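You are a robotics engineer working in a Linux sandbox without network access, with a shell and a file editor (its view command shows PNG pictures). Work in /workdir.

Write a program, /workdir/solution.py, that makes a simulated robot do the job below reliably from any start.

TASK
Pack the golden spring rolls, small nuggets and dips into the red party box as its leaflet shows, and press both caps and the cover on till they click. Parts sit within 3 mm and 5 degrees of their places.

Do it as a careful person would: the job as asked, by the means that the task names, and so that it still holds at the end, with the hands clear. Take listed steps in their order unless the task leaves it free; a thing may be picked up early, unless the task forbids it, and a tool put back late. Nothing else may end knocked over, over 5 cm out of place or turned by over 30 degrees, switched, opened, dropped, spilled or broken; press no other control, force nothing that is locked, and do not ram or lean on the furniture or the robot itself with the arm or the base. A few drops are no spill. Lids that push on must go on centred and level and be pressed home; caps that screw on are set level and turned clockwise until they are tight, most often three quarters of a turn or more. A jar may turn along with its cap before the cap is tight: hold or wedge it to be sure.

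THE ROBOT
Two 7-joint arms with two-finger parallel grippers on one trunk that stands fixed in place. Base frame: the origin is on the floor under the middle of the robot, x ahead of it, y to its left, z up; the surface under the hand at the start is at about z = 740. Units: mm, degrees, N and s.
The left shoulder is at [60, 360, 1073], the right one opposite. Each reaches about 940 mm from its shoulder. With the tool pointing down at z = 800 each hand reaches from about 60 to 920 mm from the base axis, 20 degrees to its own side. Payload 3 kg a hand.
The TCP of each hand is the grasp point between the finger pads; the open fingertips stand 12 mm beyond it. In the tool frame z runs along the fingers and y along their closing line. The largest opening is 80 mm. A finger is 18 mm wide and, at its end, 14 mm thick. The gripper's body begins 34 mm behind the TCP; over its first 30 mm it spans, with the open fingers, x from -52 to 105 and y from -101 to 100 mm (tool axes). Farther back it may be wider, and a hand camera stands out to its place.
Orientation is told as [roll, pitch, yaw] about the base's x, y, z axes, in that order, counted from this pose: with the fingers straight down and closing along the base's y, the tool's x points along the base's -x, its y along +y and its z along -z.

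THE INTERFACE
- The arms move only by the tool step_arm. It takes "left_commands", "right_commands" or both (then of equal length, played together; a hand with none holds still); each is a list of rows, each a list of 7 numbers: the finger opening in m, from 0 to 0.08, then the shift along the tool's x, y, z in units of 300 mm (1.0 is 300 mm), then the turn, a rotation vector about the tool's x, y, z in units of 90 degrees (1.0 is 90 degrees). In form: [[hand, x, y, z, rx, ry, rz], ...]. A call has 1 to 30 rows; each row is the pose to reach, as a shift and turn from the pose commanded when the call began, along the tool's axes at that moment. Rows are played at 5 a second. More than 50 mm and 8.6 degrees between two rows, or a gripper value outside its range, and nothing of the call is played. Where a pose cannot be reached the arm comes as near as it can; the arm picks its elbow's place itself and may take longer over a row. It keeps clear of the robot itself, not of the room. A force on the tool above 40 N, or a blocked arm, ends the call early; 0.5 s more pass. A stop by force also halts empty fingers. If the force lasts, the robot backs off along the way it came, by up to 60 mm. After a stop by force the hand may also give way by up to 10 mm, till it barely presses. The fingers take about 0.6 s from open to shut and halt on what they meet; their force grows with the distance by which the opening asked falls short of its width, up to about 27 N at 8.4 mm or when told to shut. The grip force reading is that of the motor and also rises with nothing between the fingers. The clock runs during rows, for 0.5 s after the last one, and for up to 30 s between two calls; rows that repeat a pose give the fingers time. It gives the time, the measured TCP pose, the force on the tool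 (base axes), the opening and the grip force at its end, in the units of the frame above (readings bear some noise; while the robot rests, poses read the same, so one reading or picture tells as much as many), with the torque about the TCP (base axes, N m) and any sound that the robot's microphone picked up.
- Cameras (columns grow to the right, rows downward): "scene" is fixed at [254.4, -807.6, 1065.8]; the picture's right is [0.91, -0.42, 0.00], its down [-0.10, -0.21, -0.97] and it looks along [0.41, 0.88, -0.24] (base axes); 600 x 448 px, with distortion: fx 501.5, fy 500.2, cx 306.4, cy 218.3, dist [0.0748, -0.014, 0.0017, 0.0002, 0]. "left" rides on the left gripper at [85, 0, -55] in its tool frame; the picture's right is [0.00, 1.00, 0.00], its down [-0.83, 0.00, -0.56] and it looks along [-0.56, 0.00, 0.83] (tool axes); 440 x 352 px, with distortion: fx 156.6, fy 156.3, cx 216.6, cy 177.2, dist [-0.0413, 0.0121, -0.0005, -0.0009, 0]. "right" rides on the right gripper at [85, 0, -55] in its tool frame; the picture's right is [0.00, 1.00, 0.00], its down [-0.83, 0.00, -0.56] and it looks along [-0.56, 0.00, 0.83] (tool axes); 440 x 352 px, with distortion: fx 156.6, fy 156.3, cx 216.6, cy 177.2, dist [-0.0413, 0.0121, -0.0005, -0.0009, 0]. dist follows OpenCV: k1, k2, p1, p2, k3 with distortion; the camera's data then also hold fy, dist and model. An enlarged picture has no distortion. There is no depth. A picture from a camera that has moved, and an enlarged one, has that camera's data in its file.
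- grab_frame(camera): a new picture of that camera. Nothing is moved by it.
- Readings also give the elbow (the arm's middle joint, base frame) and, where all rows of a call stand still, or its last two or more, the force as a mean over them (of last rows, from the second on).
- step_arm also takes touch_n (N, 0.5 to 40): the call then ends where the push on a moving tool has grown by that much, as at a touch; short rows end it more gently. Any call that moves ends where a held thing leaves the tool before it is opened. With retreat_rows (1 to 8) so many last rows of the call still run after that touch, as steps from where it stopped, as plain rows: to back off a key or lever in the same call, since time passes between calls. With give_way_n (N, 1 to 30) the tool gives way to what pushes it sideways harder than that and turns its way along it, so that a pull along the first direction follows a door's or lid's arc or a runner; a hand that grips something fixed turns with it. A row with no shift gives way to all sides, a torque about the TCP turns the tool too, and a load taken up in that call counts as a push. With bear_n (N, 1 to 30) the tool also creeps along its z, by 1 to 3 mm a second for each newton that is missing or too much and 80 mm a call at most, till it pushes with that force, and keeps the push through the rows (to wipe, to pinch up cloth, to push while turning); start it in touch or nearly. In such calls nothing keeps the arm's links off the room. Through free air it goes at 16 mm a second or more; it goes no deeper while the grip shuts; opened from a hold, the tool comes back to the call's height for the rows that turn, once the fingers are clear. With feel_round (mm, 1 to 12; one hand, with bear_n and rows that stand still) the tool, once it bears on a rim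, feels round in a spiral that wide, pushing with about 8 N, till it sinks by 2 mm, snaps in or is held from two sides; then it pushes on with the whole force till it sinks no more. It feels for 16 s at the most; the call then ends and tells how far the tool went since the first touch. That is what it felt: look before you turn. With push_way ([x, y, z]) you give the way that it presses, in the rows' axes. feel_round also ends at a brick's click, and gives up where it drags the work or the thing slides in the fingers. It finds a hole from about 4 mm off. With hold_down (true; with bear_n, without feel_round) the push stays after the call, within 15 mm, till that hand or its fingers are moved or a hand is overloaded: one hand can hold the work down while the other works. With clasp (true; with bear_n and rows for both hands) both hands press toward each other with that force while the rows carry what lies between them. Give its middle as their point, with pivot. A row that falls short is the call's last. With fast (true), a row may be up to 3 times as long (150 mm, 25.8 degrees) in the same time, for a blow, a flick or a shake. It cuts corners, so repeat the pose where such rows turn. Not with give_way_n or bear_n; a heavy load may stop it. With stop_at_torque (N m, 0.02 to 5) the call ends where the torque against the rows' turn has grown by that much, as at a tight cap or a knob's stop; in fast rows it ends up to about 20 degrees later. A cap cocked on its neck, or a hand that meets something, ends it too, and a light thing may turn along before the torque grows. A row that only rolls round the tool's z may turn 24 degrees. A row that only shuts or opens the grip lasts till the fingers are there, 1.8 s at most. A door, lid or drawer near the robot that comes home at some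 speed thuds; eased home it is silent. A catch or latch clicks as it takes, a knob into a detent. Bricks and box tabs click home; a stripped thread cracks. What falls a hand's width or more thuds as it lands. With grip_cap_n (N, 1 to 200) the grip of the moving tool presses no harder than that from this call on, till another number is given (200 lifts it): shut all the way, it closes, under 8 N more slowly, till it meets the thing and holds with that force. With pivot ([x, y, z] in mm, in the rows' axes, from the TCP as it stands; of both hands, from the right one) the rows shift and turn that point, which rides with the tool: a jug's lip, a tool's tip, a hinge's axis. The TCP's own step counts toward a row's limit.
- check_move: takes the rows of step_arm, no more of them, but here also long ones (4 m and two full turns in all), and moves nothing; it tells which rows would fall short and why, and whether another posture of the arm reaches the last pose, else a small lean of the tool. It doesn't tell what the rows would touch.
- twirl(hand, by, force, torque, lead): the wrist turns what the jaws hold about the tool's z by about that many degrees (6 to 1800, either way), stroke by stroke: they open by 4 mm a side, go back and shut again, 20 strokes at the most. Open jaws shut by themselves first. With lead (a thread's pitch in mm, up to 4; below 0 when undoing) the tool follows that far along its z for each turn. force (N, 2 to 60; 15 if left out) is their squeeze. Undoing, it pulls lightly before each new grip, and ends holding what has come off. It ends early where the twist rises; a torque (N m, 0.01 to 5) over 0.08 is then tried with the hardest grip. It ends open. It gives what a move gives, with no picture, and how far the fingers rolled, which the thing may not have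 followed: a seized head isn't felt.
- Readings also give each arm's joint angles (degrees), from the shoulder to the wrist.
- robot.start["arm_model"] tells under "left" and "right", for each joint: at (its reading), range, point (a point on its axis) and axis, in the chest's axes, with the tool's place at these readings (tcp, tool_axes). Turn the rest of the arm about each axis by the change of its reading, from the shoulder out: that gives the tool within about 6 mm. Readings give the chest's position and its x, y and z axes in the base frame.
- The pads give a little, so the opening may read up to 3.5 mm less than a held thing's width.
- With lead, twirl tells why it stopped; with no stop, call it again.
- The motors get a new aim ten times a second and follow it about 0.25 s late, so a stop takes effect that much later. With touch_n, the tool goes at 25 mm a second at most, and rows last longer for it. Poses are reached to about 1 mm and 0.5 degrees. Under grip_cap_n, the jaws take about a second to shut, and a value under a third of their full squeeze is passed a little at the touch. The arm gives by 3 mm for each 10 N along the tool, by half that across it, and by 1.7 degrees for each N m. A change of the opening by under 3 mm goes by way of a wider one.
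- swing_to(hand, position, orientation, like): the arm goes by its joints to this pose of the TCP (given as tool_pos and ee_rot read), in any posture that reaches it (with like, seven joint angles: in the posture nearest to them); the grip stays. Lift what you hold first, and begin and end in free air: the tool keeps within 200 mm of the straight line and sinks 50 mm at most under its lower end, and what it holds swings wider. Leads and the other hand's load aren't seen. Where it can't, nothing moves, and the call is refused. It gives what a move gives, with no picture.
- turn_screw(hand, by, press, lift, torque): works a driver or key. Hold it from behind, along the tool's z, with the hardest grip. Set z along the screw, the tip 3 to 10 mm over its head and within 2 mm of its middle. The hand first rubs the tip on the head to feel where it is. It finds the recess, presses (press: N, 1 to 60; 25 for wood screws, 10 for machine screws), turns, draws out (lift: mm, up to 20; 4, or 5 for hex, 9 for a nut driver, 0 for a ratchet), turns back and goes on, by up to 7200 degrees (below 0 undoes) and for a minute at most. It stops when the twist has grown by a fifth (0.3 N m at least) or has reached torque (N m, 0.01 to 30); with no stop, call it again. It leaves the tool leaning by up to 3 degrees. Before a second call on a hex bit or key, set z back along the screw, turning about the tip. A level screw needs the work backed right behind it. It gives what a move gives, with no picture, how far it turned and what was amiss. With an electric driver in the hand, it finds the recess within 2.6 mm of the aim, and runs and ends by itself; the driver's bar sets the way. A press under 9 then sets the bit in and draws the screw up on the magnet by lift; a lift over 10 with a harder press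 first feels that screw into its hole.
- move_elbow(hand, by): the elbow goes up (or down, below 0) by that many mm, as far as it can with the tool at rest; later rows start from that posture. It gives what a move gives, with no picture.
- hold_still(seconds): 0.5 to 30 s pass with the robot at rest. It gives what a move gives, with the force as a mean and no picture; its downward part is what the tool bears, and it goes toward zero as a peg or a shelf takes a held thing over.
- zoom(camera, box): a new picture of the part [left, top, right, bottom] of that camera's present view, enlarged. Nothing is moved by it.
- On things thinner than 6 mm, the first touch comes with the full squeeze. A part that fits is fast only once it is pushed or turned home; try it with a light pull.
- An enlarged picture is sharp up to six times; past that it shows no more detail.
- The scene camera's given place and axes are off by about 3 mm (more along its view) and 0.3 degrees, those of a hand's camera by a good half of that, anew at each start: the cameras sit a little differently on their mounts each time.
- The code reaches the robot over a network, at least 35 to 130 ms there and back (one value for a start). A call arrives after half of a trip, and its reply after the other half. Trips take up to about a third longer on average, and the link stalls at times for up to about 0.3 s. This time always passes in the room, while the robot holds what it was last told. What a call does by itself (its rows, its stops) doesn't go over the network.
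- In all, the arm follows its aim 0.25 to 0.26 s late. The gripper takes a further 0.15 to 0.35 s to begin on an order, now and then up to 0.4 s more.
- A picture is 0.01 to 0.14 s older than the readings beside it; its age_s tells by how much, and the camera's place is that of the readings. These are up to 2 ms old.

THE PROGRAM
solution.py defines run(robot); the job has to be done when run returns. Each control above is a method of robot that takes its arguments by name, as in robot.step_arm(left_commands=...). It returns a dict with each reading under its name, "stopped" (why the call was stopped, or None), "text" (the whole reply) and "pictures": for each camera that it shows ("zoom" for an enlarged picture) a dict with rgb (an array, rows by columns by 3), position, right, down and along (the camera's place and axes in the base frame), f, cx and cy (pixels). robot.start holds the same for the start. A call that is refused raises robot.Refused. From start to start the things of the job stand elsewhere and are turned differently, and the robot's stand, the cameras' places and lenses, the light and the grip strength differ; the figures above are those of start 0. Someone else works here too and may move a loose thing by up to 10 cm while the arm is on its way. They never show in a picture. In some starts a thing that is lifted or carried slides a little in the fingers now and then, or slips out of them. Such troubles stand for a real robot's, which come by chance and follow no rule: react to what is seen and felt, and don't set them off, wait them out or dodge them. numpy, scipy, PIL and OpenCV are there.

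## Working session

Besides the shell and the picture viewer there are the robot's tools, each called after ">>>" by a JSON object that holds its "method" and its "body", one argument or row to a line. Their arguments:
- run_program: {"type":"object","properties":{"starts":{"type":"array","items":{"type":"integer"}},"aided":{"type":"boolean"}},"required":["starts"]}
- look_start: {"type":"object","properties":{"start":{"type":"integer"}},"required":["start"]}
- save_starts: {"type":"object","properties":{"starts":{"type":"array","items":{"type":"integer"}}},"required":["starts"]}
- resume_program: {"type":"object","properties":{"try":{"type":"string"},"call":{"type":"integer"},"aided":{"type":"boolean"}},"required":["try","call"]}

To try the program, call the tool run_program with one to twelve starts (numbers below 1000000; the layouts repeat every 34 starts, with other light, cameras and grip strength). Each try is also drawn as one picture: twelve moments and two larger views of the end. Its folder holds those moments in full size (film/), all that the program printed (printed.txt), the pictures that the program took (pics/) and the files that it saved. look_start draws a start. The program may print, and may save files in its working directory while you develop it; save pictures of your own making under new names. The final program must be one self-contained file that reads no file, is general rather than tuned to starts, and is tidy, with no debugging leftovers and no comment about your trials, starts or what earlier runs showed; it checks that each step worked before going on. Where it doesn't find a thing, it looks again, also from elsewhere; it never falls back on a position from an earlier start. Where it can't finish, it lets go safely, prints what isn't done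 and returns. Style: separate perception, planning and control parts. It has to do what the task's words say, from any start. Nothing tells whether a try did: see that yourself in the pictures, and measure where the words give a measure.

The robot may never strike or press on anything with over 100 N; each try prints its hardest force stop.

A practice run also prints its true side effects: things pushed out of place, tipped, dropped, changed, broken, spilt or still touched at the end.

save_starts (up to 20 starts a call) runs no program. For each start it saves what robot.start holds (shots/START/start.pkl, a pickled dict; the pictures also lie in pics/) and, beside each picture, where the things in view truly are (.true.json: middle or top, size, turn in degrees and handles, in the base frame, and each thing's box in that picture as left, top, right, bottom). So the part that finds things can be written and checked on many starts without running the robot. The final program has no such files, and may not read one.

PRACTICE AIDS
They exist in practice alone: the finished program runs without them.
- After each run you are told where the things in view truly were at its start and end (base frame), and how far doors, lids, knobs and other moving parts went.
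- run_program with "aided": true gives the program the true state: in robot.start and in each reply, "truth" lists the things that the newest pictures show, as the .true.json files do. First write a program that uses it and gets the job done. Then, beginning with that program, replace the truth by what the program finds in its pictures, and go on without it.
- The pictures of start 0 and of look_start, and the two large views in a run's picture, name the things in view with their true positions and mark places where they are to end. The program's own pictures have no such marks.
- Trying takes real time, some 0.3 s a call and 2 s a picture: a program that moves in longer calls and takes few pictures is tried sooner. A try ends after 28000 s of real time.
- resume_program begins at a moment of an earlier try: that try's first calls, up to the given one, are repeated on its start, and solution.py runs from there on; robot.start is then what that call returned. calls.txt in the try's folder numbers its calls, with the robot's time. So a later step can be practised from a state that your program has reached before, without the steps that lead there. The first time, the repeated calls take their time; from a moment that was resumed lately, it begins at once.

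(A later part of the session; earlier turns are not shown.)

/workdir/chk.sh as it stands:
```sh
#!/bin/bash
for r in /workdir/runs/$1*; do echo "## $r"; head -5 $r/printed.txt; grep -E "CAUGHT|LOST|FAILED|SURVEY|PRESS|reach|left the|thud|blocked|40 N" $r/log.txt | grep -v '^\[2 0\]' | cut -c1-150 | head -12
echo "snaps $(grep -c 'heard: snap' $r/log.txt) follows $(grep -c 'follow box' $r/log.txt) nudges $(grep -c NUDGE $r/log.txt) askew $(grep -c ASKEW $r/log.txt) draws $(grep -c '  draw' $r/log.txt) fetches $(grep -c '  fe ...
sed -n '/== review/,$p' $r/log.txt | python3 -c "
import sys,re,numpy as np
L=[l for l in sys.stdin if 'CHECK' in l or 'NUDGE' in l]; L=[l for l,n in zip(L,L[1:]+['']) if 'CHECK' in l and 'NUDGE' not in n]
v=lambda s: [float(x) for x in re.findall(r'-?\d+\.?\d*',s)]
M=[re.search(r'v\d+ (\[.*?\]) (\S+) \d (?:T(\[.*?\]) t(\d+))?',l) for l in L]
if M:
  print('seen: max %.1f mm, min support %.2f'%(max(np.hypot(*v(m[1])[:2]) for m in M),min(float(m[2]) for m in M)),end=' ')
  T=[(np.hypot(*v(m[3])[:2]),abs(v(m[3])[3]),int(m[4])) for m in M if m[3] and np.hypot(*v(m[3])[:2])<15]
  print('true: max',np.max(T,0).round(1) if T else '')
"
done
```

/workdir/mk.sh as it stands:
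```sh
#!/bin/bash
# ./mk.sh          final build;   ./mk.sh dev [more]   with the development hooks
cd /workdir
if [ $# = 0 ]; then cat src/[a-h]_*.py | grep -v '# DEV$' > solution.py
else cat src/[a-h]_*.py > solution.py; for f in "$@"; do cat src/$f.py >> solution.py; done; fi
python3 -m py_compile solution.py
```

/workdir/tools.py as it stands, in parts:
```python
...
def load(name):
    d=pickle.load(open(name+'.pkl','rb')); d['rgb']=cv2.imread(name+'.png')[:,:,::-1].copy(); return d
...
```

View /workdir/viz/d27.png

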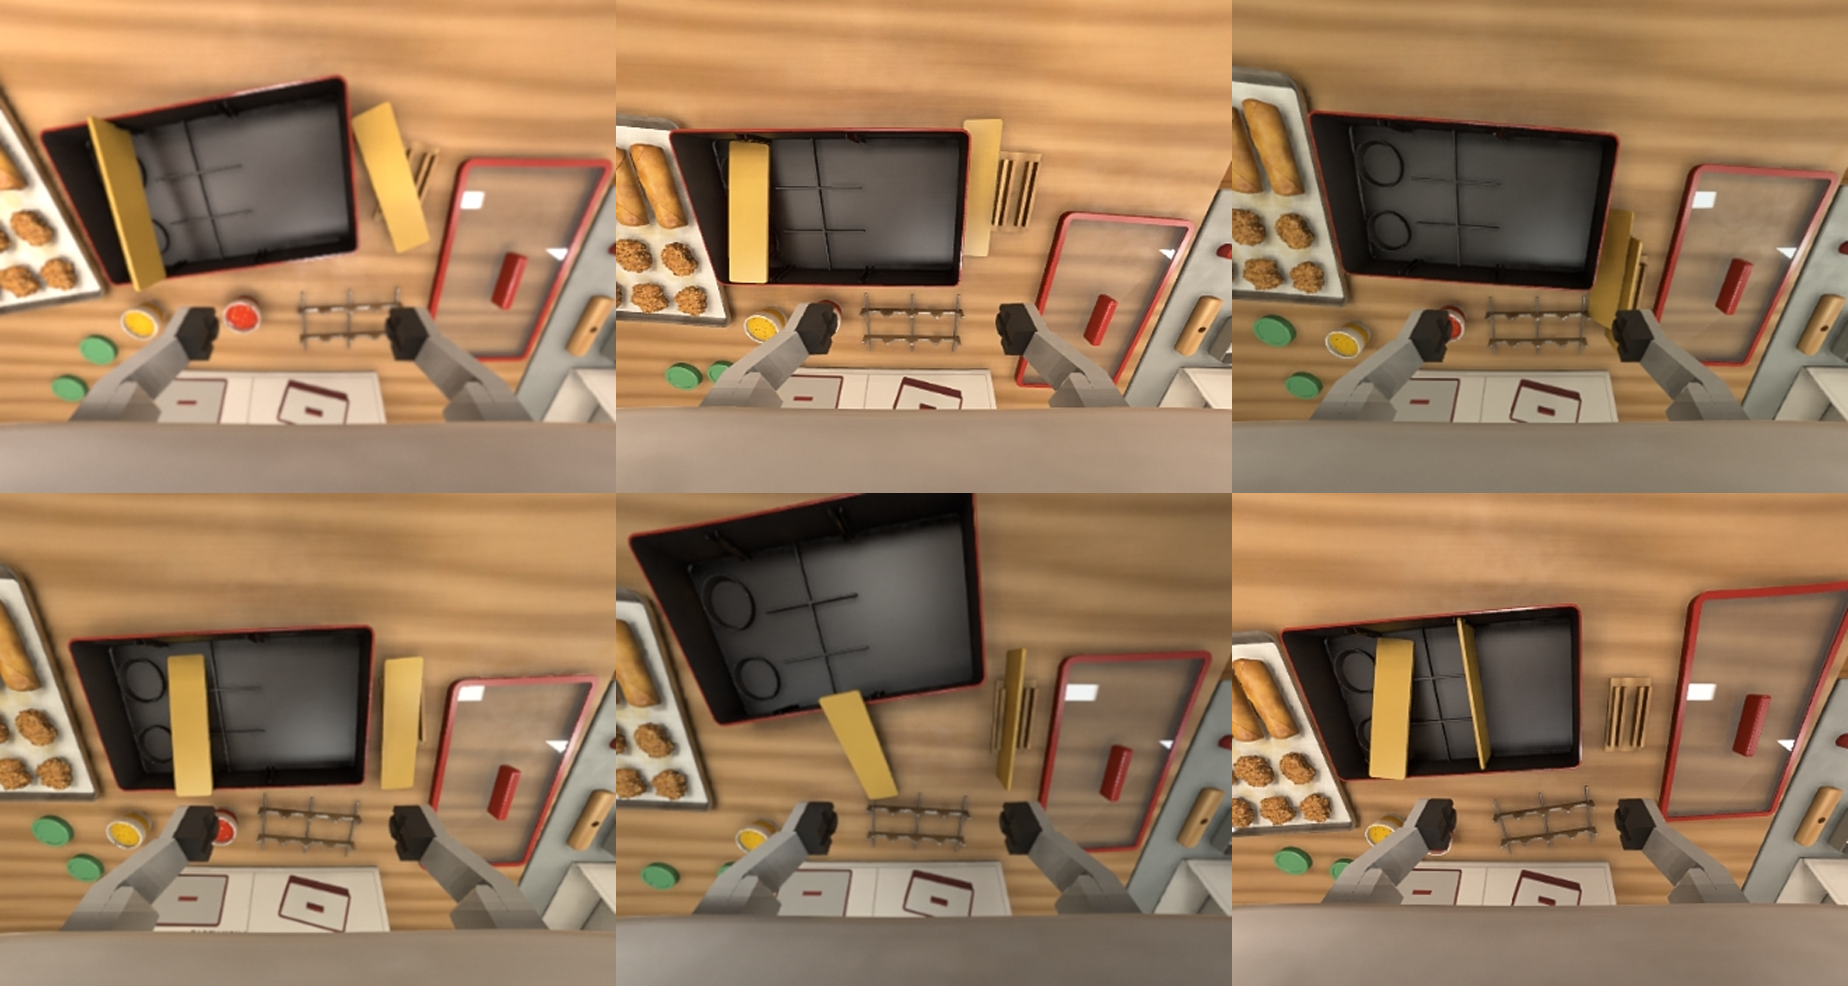

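```bash
cd /workdir && for r in runs/0*; do if grep -qE "LOST|left the|thud" $r/log.txt 2>/dev/null; then case $r in runs/027*|runs/02[0-6]*) continue;; esac; echo "## $r"; awk '/==/{p=$0} /LOST|left the|thud/{print "   ", p, "||", substr($0,1,170)}' $r/log.txt | head -5; fi; done
```

```text
## runs/011_start36
    [401 650] == mustard dip [118.   42.5   4.  147. ] || [433 702]    ! ['stopped in row 4 (right hand): the held thing left the tool; the commanded pose is now the measured one']
## runs/011_start41
    [164 301] == roll [-92.   57.   11.5   0. ] || [176 328]    ! ['stopped in row 3 (left hand): the held thing left the tool; the commanded pose is now the measured one']
## runs/013_start37
    [67 123] == divider (-32, 0, 4, 90, 0.0) || [76 143]    ! ['stopped in row 4 (left hand): the held thing left the tool; the commanded pose is now the measured one']
    [67 123] == divider (-32, 0, 4, 90, 0.0) || [77 144]   LOST 0.0 [556.8 333.5 860.3  -4.3]
## runs/014_start44
    [82 149] == divider (-32, 0, 4, 90, 0.0) || [97 178]    ! ['stopped in row 4 (left hand): the held thing left the tool; the commanded pose is now the measured one']
    [82 149] == divider (-32, 0, 4, 90, 0.0) || [97 178]   LOST 0.0 [550.5 148.3 840.3   6.3]
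## runs/014_start50
    [716 1298] == cover (0, 0, 44, 0, 0.0) || [730 1331]    ! ['stopped in row 4 (left hand): the held thing left the tool; the commanded pose is now the measured one']
    [716 1298] == cover (0, 0, 44, 0, 0.0) || [731 1332]   LOST 0.1 [605.  475.9 859.1   2.9]
## runs/017_start69
    [594 1097] == cap (116.9, 42.5, 30, 146, 0.0) || [611 1133]    ! ['stopped in row 5 (right hand): the held thing left the tool; the commanded pose is now the measured one']
## runs/017_start79
    [71 132] == divider (-32, 0, 4, 90, 0.0) || [88 162]    ! ['stopped in row 9 (left hand): the held thing left the tool; the commanded pose is now the measured one']
    [71 132] == divider (-32, 0, 4, 90, 0.0) || [88 162]   LOST 0.0 [552.6 147.1 858.6  -0.9]
```

```bash
cd /workdir && ./mk.sh dev && rm -rf src_v3 && cp -r src src_v3
```

```text
(no output)
```

>>> {"method": "run_program", "body": {
  "starts": [102,105,108,111,112,114,117,120],
  "aided": true
}}

```text
start 102: the program ran to its end; ended at 1524 s after 843 calls; force stops 0; side effects: none; picture: runs/028_start102/film.png
truly, at the start (base frame, mm): party box middle [557.0, 101.0, 766.0], turned -81.0 degrees; gold divider middle [552.0, 340.0, 768.0], turned -102.0 degrees; gold divider middle [546.0, 310.0, 768.0], turned -102.0 degrees; roll rack middle [751.0, 271.0, 749.0], turned 3.0 degrees; golden spring roll middle [503.0, -166.0, 755.0], turned 13.0 degrees; golden spring roll middle [515.0, -213.0, 755.0], turned 8.0 degrees; golden spring roll middle [520.0, -261.0, 755.0], turned 12.0 degrees; golden spring roll middle [532.0, -307.0, 755.0], turned 7.0 degrees; small nugget middle [601.0, -157.0, 754.0], turned 18.0 degrees; small nugget middle [612.0, -220.0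, 754.0], turned 0.0 degrees; small nugget middle [624.0, -283.0, 754.0], turned 14.0 degrees; small nugget middle [668.0, -145.0, 754.0], turned 4.0 degrees; small nugget middle [679.0, -208.0, 754.0], turned 22.0 degrees; small nugget middle [691.0, -271.0, 754.0], turned 7.0 degrees; chili dip cup middle [725.0, 114.0, 756.0], turned -82.0 degrees; mustard dip cup middle [739.0, -35.0, 756.0], turned -117.0 degrees
truly, at the end (base frame, mm): party box middle [551.0, 101.0, 766.0], turned -80.0 degrees; gold divider middle [566.0, 21.0, 766.0], turned -80.0 degrees; gold divider middle [545.0, 133.0, 766.0], turned -80.0 degrees; roll rack middle [535.0, 192.0, 753.0], turned 101.0 degrees; golden spring roll middle [591.0, 201.0, 763.0], turned -79.0 degrees; golden spring roll middle [554.0, 195.0, 763.0], turned -79.0 degrees; golden spring roll middle [516.0, 189.0, 763.0], turned -79.0 degrees; golden spring roll middle [478.0, 182.0, 763.0], turned -79.0 degrees; small nugget middle [616.0, 59.0, 754.0], turned 9.0 degrees; small nugget middle [494.0, 93.0, 754.0], turned 10.0 degrees; small nugget middle [506.0, 39.0, 754.0], turned 11.0 degrees; small nugget middle [552.0, 102.0, 754.0], turned 11.0 degrees; small nugget middle [608.0, 113.0, 754.0], turned 10.0 degrees; small nugget middle [560.0, 49.0, 754.0], turned 10.0 degrees; dip cup cap middle [614.0, -6.0, 775.0], turned -31.0 degrees; dip cup cap middle [530.0, -21.0, 775.0], turned -111.0 degrees

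start 105: the program ran to its end; ended at 1528 s after 832 calls; force stops 0; side effects: none; picture: runs/028_start105/film.png
truly, at the start (base frame, mm): party box middle [579.0, 99.0, 766.0], turned -90.0 degrees; gold divider middle [558.0, 333.0, 768.0], turned -94.0 degrees; gold divider middle [556.0, 303.0, 768.0], turned -94.0 degrees; roll rack middle [761.0, 190.0, 749.0], turned 0.0 degrees; golden spring roll middle [551.0, -123.0, 755.0], turned -1.0 degrees; golden spring roll middle [551.0, -171.0, 755.0], turned -6.0 degrees; golden spring roll middle [544.0, -218.0, 755.0], turned -2.0 degrees; golden spring roll middle [544.0, -266.0, 755.0], turned -7.0 degrees; small nugget middle [648.0, -138.0, 754.0], turned 4.0 degrees; small nugget middle [644.0, -201.0, 754.0], turned -14.0 degrees; small nugget middle [639.0, -265.0, 754.0], turned 0.0 degrees; small nugget middle [716.0, -143.0, 754.0], turned -10.0 degrees; small nugget middle [711.0, -206.0, 754.0], turned 8.0 degrees; small nugget middle [707.0, -270.0, 754.0], turned -7.0 degrees; chili dip cup middle [736.0, 61.0, 756.0], turned -97.0 degrees; mustard dip cup middle [752.0, -32.0, 756.0], turned -76.0 degrees
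truly, at the end (base frame, mm): party box middle [579.0, 99.0, 766.0], turned -90.0 degrees; gold divider middle [578.0, 132.0, 766.0], turned -90.0 degrees; gold divider middle [580.0, 17.0, 766.0], turned -90.0 degrees; roll rack middle [579.0, 191.0, 753.0], turned -90.0 degrees; golden spring roll middle [636.0, 191.0, 763.0], turned -90.0 degrees; golden spring roll middle [560.0, 192.0, 763.0], turned -90.0 degrees; golden spring roll middle [598.0, 191.0, 763.0], turned -90.0 degrees; golden spring roll middle [522.0, 192.0, 763.0], turned -90.0 degrees; small nugget middle [636.0, 46.0, 754.0], turned -1.0 degrees; small nugget middle [522.0, 101.0, 754.0], turned 1.0 degrees; small nugget middle [636.0, 101.0, 754.0], turned 1.0 degrees; small nugget middle [523.0, 47.0, 754.0], turned 1.0 degrees; small nugget middle [581.0, 101.0, 754.0], turned 1.0 degrees; small nugget middle [580.0, 47.0, 754.0], turned 1.0 degrees; dip cup cap middle [622.0, -17.0, 775.0], turned -43.0 degrees; dip cup cap middle [538.0, -18.0, 775.0], turned -11.0 degrees

start 108: the program ran to its end; ended at 1469 s after 820 calls; force stops 0; side effects: none; picture: runs/028_start108/film.png
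truly, at the start (base frame, mm): party box middle [579.0, 115.0, 766.0], turned -92.0 degrees; gold divider middle [654.0, 345.0, 768.0], turned -95.0 degrees; gold divider middle [651.0, 315.0, 768.0], turned -95.0 degrees; roll rack middle [761.0, 183.0, 749.0], turned -4.0 degrees; golden spring roll middle [493.0, -113.0, 755.0], turned -12.0 degrees; golden spring roll middle [484.0, -160.0, 755.0], turned -17.0 degrees; golden spring roll middle [469.0, -206.0, 755.0], turned -13.0 degrees; golden spring roll middle [459.0, -253.0, 755.0], turned -18.0 degrees; small nugget middle [586.0, -145.0, 754.0], turned -7.0 degrees; small nugget middle [570.0, -207.0, 754.0], turned -25.0 degrees; small nugget middle [553.0, -269.0, 754.0], turned -11.0 degrees; small nugget middle [652.0, -163.0, 754.0], turned -21.0 degrees; small nugget middle [635.0, -224.0, 754.0], turned -3.0 degrees; small nugget middle [619.0, -286.0, 754.0], turned -18.0 degrees; chili dip cup middle [759.0, 56.0, 756.0], turned -79.0 degrees; mustard dip cup middle [766.0, -31.0, 756.0], turned -93.0 degrees
truly, at the end (base frame, mm): party box middle [580.0, 113.0, 766.0], turned -92.0 degrees; gold divider middle [576.0, 32.0, 766.0], turned -92.0 degrees; gold divider middle [581.0, 146.0, 766.0], turned -92.0 degrees; roll rack middle [584.0, 205.0, 753.0], turned -92.0 degrees; golden spring roll middle [527.0, 206.0, 763.0], turned -92.0 degrees; golden spring roll middle [565.0, 205.0, 763.0], turned -92.0 degrees; golden spring roll middle [641.0, 204.0, 763.0], turned -92.0 degrees; golden spring roll middle [602.0, 204.0, 763.0], turned -92.0 degrees; small nugget middle [638.0, 114.0, 754.0], turned -3.0 degrees; small nugget middle [578.0, 60.0, 754.0], turned -2.0 degrees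; small nugget middle [581.0, 116.0, 754.0], turned -1.0 degrees; small nugget middle [523.0, 62.0, 754.0], turned -3.0 degrees; small nugget middle [635.0, 58.0, 754.0], turned -1.0 degrees; small nugget middle [524.0, 118.0, 754.0], turned -2.0 degrees; dip cup cap middle [532.0, -2.0, 775.0], turned -176.0 degrees; dip cup cap middle [617.0, -6.0, 775.0], turned -27.0 degrees

start 111: the program ran to its end; ended at 1589 s after 871 calls; force stops 0; side effects: none; picture: runs/028_start111/film.png
truly, at the start (base frame, mm): party box middle [586.0, 119.0, 766.0], turned -88.0 degrees; gold divider middle [586.0, 342.0, 768.0], turned -79.0 degrees; gold divider middle [592.0, 313.0, 768.0], turned -79.0 degrees; roll rack middle [771.0, 206.0, 749.0], turned -6.0 degrees; golden spring roll middle [506.0, -143.0, 755.0], turned 2.0 degrees; golden spring roll middle [509.0, -191.0, 755.0], turned -3.0 degrees; golden spring roll middle [505.0, -239.0, 755.0], turned 1.0 degrees; golden spring roll middle [508.0, -287.0, 755.0], turned -4.0 degrees; small nugget middle [604.0, -152.0, 754.0], turned 7.0 degrees; small nugget middle [603.0, -216.0, 754.0], turned -11.0 degrees; small nugget middle [603.0, -280.0, 754.0], turned 3.0 degrees; small nugget middle [672.0, -153.0, 754.0], turned -7.0 degrees; small nugget middle [671.0, -217.0, 754.0], turned 11.0 degrees; small nugget middle [671.0, -281.0, 754.0], turned -4.0 degrees; chili dip cup middle [755.0, 76.0, 756.0], turned -75.0 degrees; mustard dip cup middle [764.0, -66.0, 756.0], turned -76.0 degrees
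truly, at the end (base frame, mm): party box middle [582.0, 115.0, 766.0], turned -89.0 degrees; gold divider middle [581.0, 147.0, 766.0], turned -89.0 degrees; gold divider middle [583.0, 33.0, 766.0], turned -89.0 degrees; roll rack middle [580.0, 206.0, 753.0], turned -88.0 degrees; golden spring roll middle [637.0, 208.0, 763.0], turned -89.0 degrees; golden spring roll middle [560.0, 207.0, 763.0], turned -88.0 degrees; golden spring roll middle [598.0, 208.0, 763.0], turned -88.0 degrees; golden spring roll middle [523.0, 206.0, 763.0], turned -89.0 degrees; small nugget middle [581.0, 118.0, 754.0], turned 0.0 degrees; small nugget middle [526.0, 61.0, 754.0], turned 2.0 degrees; small nugget middle [583.0, 63.0, 754.0], turned 2.0 degrees; small nugget middle [526.0, 116.0, 754.0], turned 2.0 degrees; small nugget middle [638.0, 119.0, 754.0], turned 2.0 degrees; small nugget middle [640.0, 63.0, 754.0], turned 3.0 degrees; dip cup cap middle [627.0, -1.0, 775.0], turned -39.0 degrees; dip cup cap middle [542.0, -3.0, 775.0], turned 7.0 degrees

start 112: the program ran to its end; ended at 1300 s after 728 calls; force stops 1, the hardest at 40 N; side effects: none; picture: runs/028_start112/film.png
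truly, at the start (base frame, mm): party box middle [555.0, 116.0, 766.0], turned -84.0 degrees; gold divider middle [602.0, 337.0, 768.0], turned -91.0 degrees; gold divider middle [602.0, 307.0, 768.0], turned -91.0 degrees; roll rack middle [771.0, 222.0, 749.0], turned -5.0 degrees; golden spring roll middle [554.0, -125.0, 755.0], turned 2.0 degrees; golden spring roll middle [556.0, -173.0, 755.0], turned -3.0 degrees; golden spring roll middle [552.0, -221.0, 755.0], turned 1.0 degrees; golden spring roll middle [553.0, -269.0, 755.0], turned -4.0 degrees; small nugget middle [651.0, -135.0, 754.0], turned 7.0 degrees; small nugget middle [650.0, -199.0, 754.0], turned -11.0 degrees; small nugget middle [649.0, -263.0, 754.0], turned 3.0 degrees; small nugget middle [719.0, -137.0, 754.0], turned -7.0 degrees; small nugget middle [718.0, -201.0, 754.0], turned 11.0 degrees; small nugget middle [717.0, -265.0, 754.0], turned -4.0 degrees; chili dip cup middle [789.0, 67.0, 756.0], turned -98.0 degrees; mustard dip cup middle [712.0, 10.0, 756.0], turned -107.0 degrees
truly, at the end (base frame, mm): party box middle [554.0, 117.0, 766.0], turned -83.0 degrees; gold divider middle [564.0, 36.0, 766.0], turned -83.0 degrees; gold divider middle [550.0, 149.0, 766.0], turned -83.0 degrees; roll rack middle [544.0, 209.0, 753.0], turned -83.0 degrees; golden spring roll middle [601.0, 215.0, 763.0], turned -83.0 degrees; golden spring roll middle [525.0, 207.0, 763.0], turned -83.0 degrees; golden spring roll middle [562.0, 210.0, 763.0], turned -83.0 degrees; golden spring roll middle [487.0, 203.0, 763.0], turned -83.0 degrees; small nugget middle [611.0, 126.0, 754.0], turned 6.0 degrees; small nugget middle [499.0, 114.0, 754.0], turned 7.0 degrees; small nugget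 middle [618.0, 72.0, 754.0], turned 8.0 degrees; small nugget middle [505.0, 58.0, 754.0], turned 8.0 degrees; small nugget middle [555.0, 120.0, 754.0], turned 8.0 degrees; small nugget middle [561.0, 65.0, 754.0], turned 8.0 degrees; dip cup cap middle [526.0, -4.0, 775.0], turned -89.0 degrees; dip cup cap middle [611.0, 6.0, 775.0], turned -50.0 degrees

start 114: the program ran to its end; ended at 1407 s after 759 calls; force stops 0; side effects: none; picture: runs/028_start114/film.png
truly, at the start (base frame, mm): party box middle [584.0, 113.0, 766.0], turned -82.0 degrees; gold divider middle [598.0, 340.0, 768.0], turned -88.0 degrees; gold divider middle [599.0, 310.0, 768.0], turned -88.0 degrees; roll rack middle [769.0, 197.0, 749.0], turned -4.0 degrees; golden spring roll middle [529.0, -147.0, 755.0], turned 0.0 degrees; golden spring roll middle [529.0, -195.0, 755.0], turned -5.0 degrees; golden spring roll middle [524.0, -243.0, 755.0], turned -1.0 degrees; golden spring roll middle [525.0, -291.0, 755.0], turned -6.0 degrees; small nugget middle [626.0, -160.0, 754.0], turned 5.0 degrees; small nugget middle [623.0, -224.0, 754.0], turned -13.0 degrees; small nugget middle [620.0, -288.0, 754.0], turned 1.0 degrees; small nugget middle [694.0, -163.0, 754.0], turned -9.0 degrees; small nugget middle [691.0, -227.0, 754.0], turned 9.0 degrees; small nugget middle [688.0, -291.0, 754.0], turned -6.0 degrees; chili dip cup middle [756.0, 41.0, 756.0], turned -81.0 degrees; mustard dip cup middle [784.0, -51.0, 756.0], turned -108.0 degrees
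truly, at the end (base frame, mm): party box middle [584.0, 111.0, 766.0], turned -83.0 degrees; gold divider middle [580.0, 143.0, 766.0], turned -83.0 degrees; gold divider middle [594.0, 30.0, 766.0], turned -83.0 degrees; roll rack middle [573.0, 201.0, 753.0], turned -83.0 degrees; golden spring roll middle [629.0, 210.0, 763.0], turned -83.0 degrees; golden spring roll middle [554.0, 199.0, 763.0], turned -83.0 degrees; golden spring roll middle [591.0, 204.0, 763.0], turned -83.0 degrees; golden spring roll middle [515.0, 196.0, 763.0], turned -83.0 degrees; small nugget middle [646.0, 66.0, 754.0], turned 7.0 degrees; small nugget middle [591.0, 59.0, 754.0], turned 8.0 degrees; small nugget middle [641.0, 120.0, 754.0], turned 8.0 degrees; small nugget middle [535.0, 51.0, 754.0], turned 8.0 degrees; small nugget middle [583.0, 113.0, 754.0], turned 8.0 degrees; small nugget middle [528.0, 106.0, 754.0], turned 8.0 degrees; dip cup cap middle [641.0, 1.0, 775.0], turned -52.0 degrees; dip cup cap middle [557.0, -11.0, 775.0], turned -51.0 degrees

start 117: the program ran to its end; ended at 1463 s after 813 calls; force stops 0; side effects: none; picture: runs/028_start117/film.png
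truly, at the start (base frame, mm): party box middle [570.0, 22.0, 766.0], turned -90.0 degrees; gold divider middle [695.0, 235.0, 768.0], turned -89.0 degrees; gold divider middle [695.0, 205.0, 768.0], turned -89.0 degrees; roll rack middle [780.0, 90.0, 749.0], turned 0.0 degrees; golden spring roll middle [586.0, -233.0, 755.0], turned 5.0 degrees; golden spring roll middle [591.0, -281.0, 755.0], turned 0.0 degrees; golden spring roll middle [589.0, -329.0, 755.0], turned 4.0 degrees; golden spring roll middle [594.0, -377.0, 755.0], turned -1.0 degrees; small nugget middle [684.0, -238.0, 754.0], turned 10.0 degrees; small nugget middle [686.0, -301.0, 754.0], turned -8.0 degrees; small nugget middle [689.0, -365.0, 754.0], turned 6.0 degrees; small nugget middle [752.0, -235.0, 754.0], turned -4.0 degrees; small nugget middle [754.0, -299.0, 754.0], turned 14.0 degrees; small nugget middle [757.0, -363.0, 754.0], turned -1.0 degrees; chili dip cup middle [740.0, -40.0, 756.0], turned -94.0 degrees; mustard dip cup middle [789.0, -129.0, 756.0], turned -94.0 degrees
truly, at the end (base frame, mm): party box middle [571.0, 20.0, 766.0], turned -90.0 degrees; gold divider middle [571.0, -62.0, 766.0], turned -90.0 degrees; gold divider middle [571.0, 52.0, 766.0], turned -90.0 degrees; roll rack middle [570.0, 112.0, 753.0], turned -89.0 degrees; golden spring roll middle [627.0, 113.0, 763.0], turned -89.0 degrees; golden spring roll middle [589.0, 112.0, 763.0], turned -90.0 degrees; golden spring roll middle [551.0, 111.0, 763.0], turned -89.0 degrees; golden spring roll middle [514.0, 111.0, 763.0], turned -89.0 degrees; small nugget middle [515.0, -34.0, 754.0], turned 0.0 degrees; small nugget middle [514.0, 22.0, 754.0], turned 0.0 degrees; small nugget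 middle [627.0, 23.0, 754.0], turned 1.0 degrees; small nugget middle [572.0, -33.0, 754.0], turned 0.0 degrees; small nugget middle [629.0, -33.0, 754.0], turned 1.0 degrees; small nugget middle [572.0, 23.0, 754.0], turned 1.0 degrees; dip cup cap middle [613.0, -97.0, 775.0], turned -43.0 degrees; dip cup cap middle [529.0, -97.0, 775.0], turned -59.0 degrees

start 120: the program ran to its end; ended at 1504 s after 840 calls; force stops 0; side effects: none; picture: runs/028_start120/film.png
truly, at the start (base frame, mm): party box middle [560.0, 87.0, 766.0], turned -88.0 degrees; gold divider middle [718.0, 351.0, 768.0], turned -88.0 degrees; gold divider middle [718.0, 321.0, 768.0], turned -88.0 degrees; roll rack middle [749.0, 186.0, 749.0], turned -14.0 degrees; golden spring roll middle [558.0, -140.0, 755.0], turned -8.0 degrees; golden spring roll middle [551.0, -188.0, 755.0], turned -13.0 degrees; golden spring roll middle [539.0, -234.0, 755.0], turned -9.0 degrees; golden spring roll middle [533.0, -282.0, 755.0], turned -14.0 degrees; small nugget middle [652.0, -167.0, 754.0], turned -3.0 degrees; small nugget middle [640.0, -230.0, 754.0], turned -21.0 degrees; small nugget middle [627.0, -293.0, 754.0], turned -7.0 degrees; small nugget middle [719.0, -180.0, 754.0], turned -17.0 degrees; small nugget middle [706.0, -243.0, 754.0], turned 1.0 degrees; small nugget middle [694.0, -306.0, 754.0], turned -14.0 degrees; chili dip cup middle [761.0, 42.0, 756.0], turned -103.0 degrees; mustard dip cup middle [785.0, -35.0, 756.0], turned -86.0 degrees
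truly, at the end (base frame, mm): party box middle [559.0, 89.0, 766.0], turned -89.0 degrees; gold divider middle [560.0, 6.0, 766.0], turned -89.0 degrees; gold divider middle [558.0, 121.0, 766.0], turned -89.0 degrees; roll rack middle [557.0, 180.0, 753.0], turned -88.0 degrees; golden spring roll middle [614.0, 182.0, 763.0], turned -88.0 degrees; golden spring roll middle [538.0, 179.0, 763.0], turned -88.0 degrees; golden spring roll middle [576.0, 182.0, 763.0], turned -88.0 degrees; golden spring roll middle [499.0, 180.0, 763.0], turned -88.0 degrees; small nugget middle [618.0, 39.0, 754.0], turned 0.0 degrees; small nugget middle [501.0, 91.0, 754.0], turned 2.0 degrees; small nugget middle [616.0, 93.0, 754.0], turned 2.0 degrees; small nugget middle [504.0, 35.0, 754.0], turned 2.0 degrees; small nugget middle [559.0, 92.0, 754.0], turned 1.0 degrees; small nugget middle [560.0, 37.0, 754.0], turned 2.0 degrees; dip cup cap middle [519.0, -28.0, 775.0], turned 16.0 degrees; dip cup cap middle [604.0, -27.0, 775.0], turned -23.0 degrees
```

```bash
cd /workdir && ./chk.sh 028; grep -B12 -A8 "40 N" runs/028_start112/log.txt | cut -c1-200
```

```text
## /workdir/runs/028_start102
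snaps 3 follows 1 nudges 14 askew 1 draws 2 fetches 1 arounds 3
seen: max 1.2 mm, min support 0.84 true: max [1.4 1.2 0. ]
## /workdir/runs/028_start105
[288 551]    ! ['stopped in row 1 (right hand): the held thing left the tool; the commanded pose is now the measured one']
[652 1216]   PICK FAILED [-0.3 -0.1  0.1  0.   0.1 -0. ] [0.1 0.7 0.9]
snaps 3 follows 1 nudges 8 askew 2 draws 2 fetches 2 arounds 5
seen: max 1.4 mm, min support 0.83 true: max [1.4 1.  0. ]
## /workdir/runs/028_start108
[769 1383]    ! ['stopped in row 2 (left hand): the held thing left the tool; the commanded pose is now the measured one']
[769 1383]   LOST 0.0 [680.  479.4 860.8   0.6]
[787 1411]   PICK FAILED [ 0.1  0.1 -0.1 -0.1  0.  -0.4] [ 0.  -0.2 -0.1]
snaps 3 follows 1 nudges 10 askew 0 draws 0 fetches 1 arounds 3
seen: max 1.3 mm, min support 0.85 true: max [1.9 1.3 0. ]
## /workdir/runs/028_start111
[112 214]   PICK FAILED [-0.4  0.3 -0.8  0.1  0.2 -0.1] [0.3 0.3 0.3]
snaps 3 follows 1 nudges 15 askew 0 draws 0 fetches 1 arounds 2
seen: max 1.5 mm, min support 0.82 true: max [1.4 1.6 0. ]
## /workdir/runs/028_start112
[305 560]    ! ['stopped in row 7 (left hand): the force on the tool passed its limit at 40 N (the readings are from after the stop); the commanded po
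[687 1234]   PICK FAILED [-0.4  0.4 -0.8  0.3 -0.2  0. ] [0.  0.6 0.4]
snaps 3 follows 1 nudges 5 askew 0 draws 0 fetches 1 arounds 2
seen: max 1.4 mm, min support 0.84 true: max [1.8 1.5 0. ]
## /workdir/runs/028_start114
snaps 3 follows 1 nudges 6 askew 2 draws 2 fetches 2 arounds 4
seen: max 1.3 mm, min support 0.85 true: max [1.5 0.7 0. ]
## /workdir/runs/028_start117
[627 1119]   PRESS HOME
snaps 3 follows 1 nudges 6 askew 1 draws 2 fetches 2 arounds 4
seen: max 1.7 mm, min support 0.84 true: max [1.9 0.9 0. ]
## /workdir/runs/028_start120
[109 214]   PICK FAILED [-0.3 -0.   0.  -0.1  0.  -0.1] [ 0.  -0.1  0.1]
snaps 3 follows 1 nudges 8 askew 2 draws 1 fetches 2 arounds 4
seen: max 1.5 mm, min support 0.84 true: max [1.9 0.6 0. ]
[265 492] plan ('right', array([ 553.8, -268.7,  756.4,  174.7]), array([486.7, 202.5, 771.5,  96.3]))
[268 500]   over z 736.5 0.29
[268 500]   over v056 [ 552.6 -268.8  740.    -5.2] 0.61 T[ 0.4 -0.1  3.5  1.2] t0 alone 0.81 [-1.7 -0.2  0.  -0.2]
[275 510]   descend [-0.3  0.5  0.   0.1  0.1  0.1] [-0.2 -0.2 -0.5]
[276 512]   gap 27.7 [-0.3 -0.4 -0.2]
[280 519]   box v057 [ 0.1  0.2  0.  -0. ] 0.74 0.74 [2.  1.3 1.1] T[0.3 0.3 0.  0.7] t0
[280 519]   held T[ 1.7 -0.3  4.2  0.6] t0
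[290 530]   descend [-0.2  0.4 -0.7  0.1  0.3 -0.1] [1.2 0.4 0.1]
[291 532]   let go 32.8 [0.1 0.2 0.3]
[297 543]   box v058 [0.2 0.2 0.  0. ] 0.91 0.91 [0.8 0.6 0.4] T[0.3 0.3 0.  0.6] t0
[298 543]   CHECK v059 [-0.   0.   0.  -0.3] 0.97 1 T[ 0.3  0.1  0.  -0.4] t0
[298 543]   NUDGE [-0.   0.   0.  -0.3]
[305 560]    ! ['stopped in row 7 (left hand): the force on the tool passed its limit at 40 N (the readings are from after the stop); the commanded pose is now the measured one']
[305 560]   descend [ 0.  -0.4 -0.6  0.  -0.2  0. ] [ 0.2 -0.3 -0.7]
[306 562]   drag start [ 0.1 -0.4 -0.5  0.  -0.2  0. ] [-1.1  1.1  2.7]
[307 563]   drag end [ 0.1  0.3 -0.4  0.   0.  -0.1] [-1.2  0.3  6.3]
[311 568]   box v060 [ 0.1 -0.2  0.  -0. ] 0.89 0.89 [0.8 0.6 0.4] T[0.2 0.5 0.  0.7] t0
[312 568]   CHECK v061 [-0.8  0.2  0.   0. ] 0.96 1 T[-0.8  0.4  0.   0.7] t0
[312 568] == nugget (-2.6, 56.7, 4, 90, 37)
[312 568] sightings nugget [(0.86, 652.0, -135.5), (0.85, 650.5, -263.0), (0.85, 718.0, -200.0), (0.83, 716.5, -264.5), (0.83, 650.5, -200.0), (0.82, 719.5, -137.0), (0.66, 529.0, -126.5), (0.66, 532.
[316 582]   close nugget v062 0.84 [ 651.6 -135.3  743.6    7.3] 0.85 0 T[-0.5  0.4 -0.1 -0.3] t0
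```

```bash
cd /workdir && sed -n 297,309p runs/028_start112/calls.txt | cut -c1-260; awk '$1>=296 && $1<=311' runs/028_start112/joints.txt; for s in 105 108 111 112 120; do echo "## $s"; grep -B7 -A6 "PICK FAILED" runs/028_start$s/log.txt | cut -c1-190; done
```

```text
297 543.3 s grab_frame
298 544.3 s zoom
299 552.8 s step_arm
300 554.1 s step_arm
301 555.1 s step_arm
302 556.1 s step_arm
303 557.1 s step_arm
304 558.1 s step_arm
305 560.0 s step_arm
306 561.6 s step_arm
307 563.2 s step_arm
308 564.6 s step_arm
309 565.5 s step_arm
296 left 2.2 20.3 14.5 119.5 0.6 59.8 16.5 242.4 330.6 1341.2 548.7 202.7 882.0 0.1 19.8 0.2 step_arm
299 left 8.2 17.9 10.1 145.1 -10.8 17.4 34.1 229.6 320.0 1351.5 486.9 203.3 800.5 0.1 -0.2 6.0 step_arm
300 left 8.2 17.9 10.1 145.1 -10.8 17.4 34.1 229.6 320.0 1351.5 486.9 203.3 800.6 0.1 -0.2 6.1 step_arm
301 left 8.2 17.8 10.2 145.0 -10.7 17.7 34.2 229.6 320.0 1351.5 487.4 201.7 801.4 0.0 -0.2 6.1 step_arm
302 left 7.3 17.6 11.1 144.9 -9.5 18.5 33.0 227.8 325.7 1349.3 487.0 202.0 802.7 -0.2 0.5 6.1 step_arm
303 left 8.2 17.7 10.2 145.1 -10.7 17.6 34.2 230.4 320.8 1347.3 486.4 202.2 801.8 0.0 -0.2 6.0 step_arm
304 left 8.2 17.7 10.2 145.1 -10.7 17.6 34.2 230.4 320.8 1347.3 486.4 202.2 801.8 0.0 -0.2 6.1 step_arm
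305 left 9.2 20.2 9.0 144.5 -11.9 15.6 35.1 241.2 320.3 1339.8 486.9 201.9 787.1 0.0 -0.2 6.0 step_arm
306 left 9.2 20.3 9.0 144.5 -11.9 15.6 35.1 241.2 320.3 1339.8 486.8 201.9 787.0 0.0 -0.2 6.0 step_arm
307 left 9.1 20.3 9.0 144.4 -11.6 15.9 35.2 241.3 316.1 1342.9 486.7 202.5 786.9 0.0 0.0 6.5 step_arm
308 left 7.9 16.5 10.7 145.1 -9.6 19.0 33.7 225.9 320.8 1354.3 487.0 202.8 808.5 0.1 0.1 6.5 step_arm
309 left 6.0 8.0 13.6 146.2 -4.4 26.2 29.9 183.1 327.8 1376.3 486.8 203.0 859.1 0.1 0.0 6.5 step_arm
310 left 2.4 20.5 14.1 119.1 1.0 60.6 15.8 245.0 331.0 1341.6 548.2 203.4 882.5 -0.1 20.4 -0.1 step_arm
## 105
[638 1193]   around cap [[642.6, -204.2]]
[640 1195]   close cap v114 1.00 [ 642.2 -204.6  742.3   -0. ] 1.00 0 T?
[640 1195] plan ('right', array([ 642.2, -204.6,  758.3,   20. ]), array([621.3, -17.5, 786. ,  55.9]))
[642 1197]   over z 742.8 0.18
[642 1197]   over v115 [ 642.  -204.7  744.    -0. ] 0.94 T? alone 0.99 [-0.5 -0.1  0.  -0. ]
[650 1208]   descend [-0.2  0.1  0.1  0.   0.1 -0. ] [ 0.1 -0.3  0.1]
[651 1214]   gap 0.1 [ 0.2 -0.3  0.1]
[652 1216]   PICK FAILED [-0.3 -0.1  0.1  0.   0.1 -0. ] [0.1 0.7 0.9]
[656 1221]   around cap [[719.2, -154.6]]
[658 1223]   close cap v117 1.00 [ 717.9 -155.1  742.3   -0. ] 1.00 0 T?
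[658 1223] plan ('right', array([ 717.9, -155.1,  758.3,   20. ]), array([621.3, -17.5, 786. ,  55.9]))
[660 1226]   over z 742.6 0.21
[660 1226]   over v118 [ 717.5 -155.3  744.    -0. ] 0.91 T? alone 0.97 [-0.5 -0.7  0.  -0. ]
[666 1235]   descend [ 0.1  0.1 -0.2  0.   0.   0. ] [ 0.2 -0.6  0.1]
## 108
[771 1386]   around cover [[677.6, 476.1]]
[773 1389]   close cover v155 0.89 [678.6 477.3 740.1   0.7] 0.99 0 T?
[773 1389] plan ('left', array([678.6, 477.3, 769.1,   0.7]), array([580.1, 112.6, 813. , -92.3]))
[775 1392]   over z 740.4 0.04
[775 1392]   over v156 [678.7 477.2 740.    0.7] 0.98 T? alone 1.00 [ 1.  -0.2  0.   0. ]
[785 1407]   descend [ 0.1  0.1  0.  -0.1  0.  -0.4] [-0.4  0.4 -0.1]
[786 1409]   gap 0.0 [-0.4  0.4 -0.4]
[787 1411]   PICK FAILED [ 0.1  0.1 -0.1 -0.1  0.  -0.4] [ 0.  -0.2 -0.1]
[791 1416]   around cover [[758.6, 485.3]]
[793 1419]   close cover v158 0.75 [758.2 484.  739.9   0.6] 1.00 0 T?
[793 1419] plan ('left', array([758.2, 484. , 768.9,   0.6]), array([580.1, 112.6, 813. , -92.3]))
[795 1422]   over z 740.1 0.07
[795 1422]   over v159 [758.3 484.1 740.    0.6] 0.99 T? alone 0.99 [0.2 0.1 0.  0. ]
[803 1435]   descend [ 0.2  0.1  0.2  0.1  0.1 -0.1] [-0.4  0.4  0.2]
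## 111
[96 173] sightings rack [(0.77, 771.5, 204.5), (0.33, 494.0, -235.0), (0.3, 497.0, -142.0), (0.28, 629.0, 425.0), (0.27, 1017.5, -64.0), (0.26, 884.0, 254.0), (0.26, 645.5, -217.0), (0.25, 1
[98 187]   close rack v030 0.65 [771.2 206.2 739.5  83.7] 0.95 0 T[-0.2  0.2  0.5  0.3] t0
[98 187] plan ('left', array([771.2, 206.2, 758.5, -96.3]), array([ 580.8,  212.3,  763. , -178.5]))
[100 193]   over z 740.3 0.07
[100 193]   over v031 [771.1 205.8 740.   83.7] 0.89 T[0.2 0.2 0.  0.3] t0 alone 0.93 [-0.5 -0.1  0.  -0.1]
[110 206]   descend [-0.6  0.4 -0.8  0.1  0.1 -0. ] [ 0.5  0.9 -0.5]
[111 212]   gap 3.7 [-0.1  0.3 -1.1]
[112 214]   PICK FAILED [-0.4  0.3 -0.8  0.1  0.2 -0.1] [0.3 0.3 0.3]
[116 221]   around rack [[751.7, 261.7], [654.2, 240.7]]
[118 225]   close rack v033 0.74 [751.6 262.8 739.4  83.8] 0.95 0 T[0.1 0.6 0.6 0.2] t0
[118 225] plan ('left', array([751.6, 262.8, 758.4, -96.2]), array([ 580.8,  212.3,  763. , -178.5]))
[120 230]   over z 740.2 0.08
[120 230]   over v034 [751.5 262.5 740.   83.8] 0.89 T[0.4 0.5 0.  0.2] t0 alone 0.93 [-0.3  0.   0.  -0. ]
[130 246]   descend [ 0.4  0.3 -0.4 -0.   0.2  0.2] [1.3 0.1 0.5]
## 112
[676 1206] sightings cover [(0.88, 679.0, 481.0), (0.38, 550.0, 94.0)]
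[678 1215]   close cover v141 0.90 [677.8 478.6 740.2  -0.1] 0.99 0 T?
[678 1215] plan ('left', array([677.8, 478.6, 769.2,  -0.1]), array([554.7, 117. , 813. , -83.4]))
[680 1219]   over z 740.3 0.04
[680 1219]   over v142 [677.9 478.6 740.   -0.1] 0.99 T? alone 1.00 [ 0.7 -0.   0.  -0. ]
[685 1230]   descend [-0.1  0.  -0.6  0.3 -0.2  0. ] [ 1.1 -0.3  1.2]
[686 1232]   gap 0.0 [ 0.5  0.  -0.5]
[687 1234]   PICK FAILED [-0.4  0.4 -0.8  0.3 -0.2  0. ] [0.  0.6 0.4]
[691 1239]   around cover [[610.8, 495.6]]
[693 1242]   close cover v144 0.90 [612.8 494.3 740.2   0.6] 1.00 0 T?
[693 1242] plan ('left', array([612.8, 494.3, 769.2,   0.6]), array([554.7, 117. , 813. , -83.4]))
[695 1245]   over z 740.3 0.04
[695 1245]   over v145 [612.9 494.4 740.    0.5] 0.99 T? alone 1.00 [ 0.4  0.1  0.  -0.1]
[701 1256]   descend [-0.   0.1  0.6 -0.   0.1  0.1] [-0.7  0.1 -0.5]
## 120
[96 176] sightings rack [(0.87, 749.0, 186.5), (0.34, 545.0, -185.5), (0.28, 588.5, -287.5), (0.27, 1017.5, 600.5), (0.27, 696.5, -173.5), (0.26, 804.5, 495.5)]
[98 190]   close rack v030 0.67 [748.8 186.6 739.9  76.3] 0.94 0 T[-0.6 -0.3  0.1 -0.3] t0
[98 190] plan ('left', array([ 748.8,  186.6,  758.9, -103.7]), array([ 554.5,  179.9,  763. , -178.2]))
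[100 196]   over z 739.9 0.08
[100 196]   over v031 [749.2 186.3 740.   76.2] 0.84 T[-0.3  0.1  0.  -0.2] t0 alone 0.88 [-0.3 -0.5  0.   0.1]
[107 207]   descend [-0.  -0.2 -0.3  0.1  0.3 -0.1] [-0.5  0.1  0. ]
[108 211]   gap 3.6 [-0.3 -0.2 -0.3]
[109 214]   PICK FAILED [-0.3 -0.   0.  -0.1  0.  -0.1] [ 0.  -0.1  0.1]
[113 221]   around rack [[772.8, 174.6], [673.8, 171.6]]
[115 225]   close rack v033 0.69 [773.  175.1 740.   76.3] 0.93 0 T[-1.  -0.2  0.  -0.3] t0
[115 225] plan ('left', array([ 773. ,  175.1,  759. , -103.7]), array([ 554.5,  179.9,  763. , -178.2]))
[117 230]   over z 740.4 0.08
[117 230]   over v034 [773.  174.7 740.   76.3] 0.85 T[-0.6 -0.2  0.  -0.3] t0 alone 0.93 [-0.6 -0.   0.  -0. ]
[122 239]   descend [-0.3 -0.3 -0.3 -0.1 -0.2  0.3] [-0.4  0.2  0.2]
```

```bash
cd /workdir && python3 - <<'E'
import pickle,glob
s=pickle.load(open(sorted(glob.glob('shots/*/start.pkl'))[0],'rb'))
m=s['arm_model']['left']
for k,v in m.items():
    if isinstance(v,list) and isinstance(v[0],dict):
        for j in v: print(j)
    else: print(k,v)
E
python3 - <<'E'
import numpy as np,glob
for f in sorted(glob.glob('/workdir/runs/028*/joints.txt')):
    L=[l.split() for l in open(f)]
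    q=np.array([[float(x) for x in l[2:9]] for l in L])
    print(f[-22:],q.min(0),q.max(0))
E
```

```text
at [16.25, 11.89, 4.05, 111.57, -1.0, 56.57, 20.79]
range [[-164.0, 164.0], [-99.0, 99.0], [-164.0, 164.0], [6.0, 174.0], [-164.0, 164.0], [-33.0, 179.0], [-209.0, 119.0]]
point [[60.0, 360.0, 0.0], [60.0, 360.0, 0.0], [122.5, 341.8, 309.2], [198.2, 313.7, 292.3], [540.8, 185.3, 149.6], [540.8, 185.3, 149.6], [623.1, 154.1, 42.6]]
axis [[0.0, 0.0, -1.0], [0.2798, 0.9601, 0.0], [-0.1978, 0.0576, -0.9786], [0.3455, 0.9383, -0.0146], [-0.7804, 0.2959, 0.5508], [0.3546, 0.935, 0.0], [-0.0001, 0.0, 1.0]]
slides [False, False, False, False, False, False, False]
tcp [623.1, 154.1, -57.4]
tool_axes [[-1.0, -0.0004, -0.0001], [-0.0004, 1.0, 0.0], [0.0001, 0.0, -1.0]]
28_start102/joints.txt [ -33.8  -27.2  -32.1   46.8 -132.1   -8.9 -169. ] [ 58.6  83.4  40.9 155.2  28.1  87.1 101.3]
28_start105/joints.txt [ -58.7  -32.7  -37.8   58.2 -117.1  -25.5 -154.5] [ 42.3  71.3  50.8 154.9  28.2  85.4 100. ]
28_start108/joints.txt [ -34.3  -24.3  -12.7   54.6 -134.7    0.8 -153.8] [ 42.4  68.5  49.8 155.4  16.7  88.  102.3]
28_start111/joints.txt [ -34.9  -24.6  -13.5   53.6 -129.    -2.2 -159.5] [ 39.4  71.   49.6 155.2  17.   84.5 102. ]
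28_start112/joints.txt [ -36.4  -25.1  -15.6   50.5 -115.9    0.6 -150.4] [ 43.9  73.   51.2 155.1  18.1  89.1  84. ]
28_start114/joints.txt [ -34.   -24.6  -14.1   50.  -126.4   -6.1 -160.1] [ 40.2  75.4  49.3 155.2  17.3  87.3 101.9]
28_start117/joints.txt [ -57.6  -32.7  -30.7   52.4  -69.8  -19.6 -164.7] [ 44.   71.9  51.  155.2  27.6  89.7  92.6]
28_start120/joints.txt [ -45.8  -28.2  -14.7   52.4 -122.1   -1.8 -158.5] [ 37.5  71.1  50.  155.6  19.1  90.8 100.6]
```

```bash
cd /workdir && cat ed.py && cat lib.py | head -70
```

```text
def sub(f,a,b):
    f='/workdir/src/'+{'a':'a_head','b':'b_view','c':'c_parts','e':'e_plan','f':'f_hand','g':'g_scout','h':'h_pack'}.get(f,f)+'.py'
    s=open(f).read(); assert s.count(a)==1,(f,a,s.count(a)); open(f,'w').write(s.replace(a,b))
def cut(f,a,b,new):
    f='/workdir/src/'+{'a':'a_head','b':'b_view','c':'c_parts','e':'e_plan','f':'f_hand','g':'g_scout','h':'h_pack'}.get(f,f)+'.py'
    s=open(f).read(); assert s.count(a)==1,(f,a,s.count(a)); i=s.index(a); j=s.index(b,i+len(a)); open(f,'w').write(s[:i]+new+s[j:])
import pickle, glob, sys, os, json
for f in sorted(glob.glob('/workdir/src/[a-e]_*.py')): exec(compile(open(f).read(), f, 'exec'))
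np.set_printoptions(precision=2, suppress=True, linewidth=200)
def lv(name, mount=None):
    d = pickle.load(open(name + '.pkl', 'rb')); pic = dict(d['pic']); pic['rgb'] = cv2.imread(name + '.png')[:, :, ::-1]
    v = View(pic, d['tool'], d['mount'] if mount is None else mount, d['gap'], d['balance'] if 'balance' in d else bal(os.path.dirname(name), d['side'])); v.d = d; v.name = name; v.raw = pic['rgb'].copy(); return v
_B = {}
def bal(run, side):
    if (run, side) not in _B:
        for f in sorted(glob.glob(run + '/v*.pkl')):
            if pickle.load(open(f, 'rb'))['side'] == side: _B[run, side] = white_balance(cv2.imread(f[:-4] + '.png')[:, :, ::-1]); break
    return _B[run, side]
def wr(f, im): cv2.imwrite(f, np.ascontiguousarray(np.clip(im, 0, 255).astype(np.uint8)[:, :, ::-1]))
def ortho(v, T, ur, vr, s):
    us = np.arange(ur[0], ur[1], 1 / s); vs = np.arange(vr[1], vr[0], -1 / s)
    U, V = np.meshgrid(us, vs); P = apply(T, np.stack([U, V, 0 * U], -1))
    uv = v.project(P).astype(np.float32)
    return cv2.remap(v.raw, uv[..., 0], uv[..., 1], cv2.INTER_CUBIC)
def gridded(im, ur, vr, s, step=10):
    import tools; return tools.grid(np.clip(im, 0, 255).astype(np.uint8), ur, vr, s, step)
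def tpose(t): return pose(*t['centre'], t['yaw'])
def p4(T): return np.r_[T[:3, 3], yaw_of(T)].round(1)
def tile(ims, cols):
    h = max(i.shape[0] for i in ims); w = max(i.shape[1] for i in ims); rows = (len(ims) + cols - 1) // cols
    M = np.zeros((rows * h, cols * w, 3), np.uint8)
    for k, i in enumerate(ims): M[(k // cols) * h:(k // cols) * h + i.shape[0], (k % cols) * w:(k % cols) * w + i.shape[1]] = np.clip(i, 0, 255)
    return M
def views(run, tag=None, side=None, mounts=None):
    out = []
    for f in sorted(glob.glob('/workdir/runs/%s/v*.pkl' % run)):
        d = pickle.load(open(f, 'rb'))
        if (tag is None or d['tag'] == tag or (tag.endswith('*') and d['tag'].startswith(tag[:-1]))) and side in (None, d['side']): out.append(lv(f[:-4], mounts[d['side']] if mounts else None))
    return out
R10 = ['010_start%d' % s for s in (35, 36, 38, 41, 45, 48, 49, 51)]
def near_truth(v, name, p=None):
    c = [t for t in v.d['truth'] if name in t['name']]
    if p is None:
        ray = v.camera[:3, :3] @ np.r_[(np.array(v.rgb.shape[1::-1]) / 2 - v.centre) / v.f, 1]; p = v.eye + ray * (755 - v.eye[2]) / ray[2]
    return min(c, key=lambda t: np.hypot(*(np.array(t['centre']) - p)[:2])) if c else None
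MM = pickle.load(open('/workdir/mounts.pkl', 'rb'))
def overlay(v, shape, T, s=2, col=(0, 255, 255)):
    im = cv2.resize(v.raw, None, fx=s, fy=s, interpolation=cv2.INTER_CUBIC)
    for e in shape(apply(inv(T), v.eye)):
        for u in edge_in(v, e, T)[1]: cv2.circle(im, tuple(np.rint((u + .5) * s - .5).astype(int).tolist()), 1, col, -1)
    return im
```

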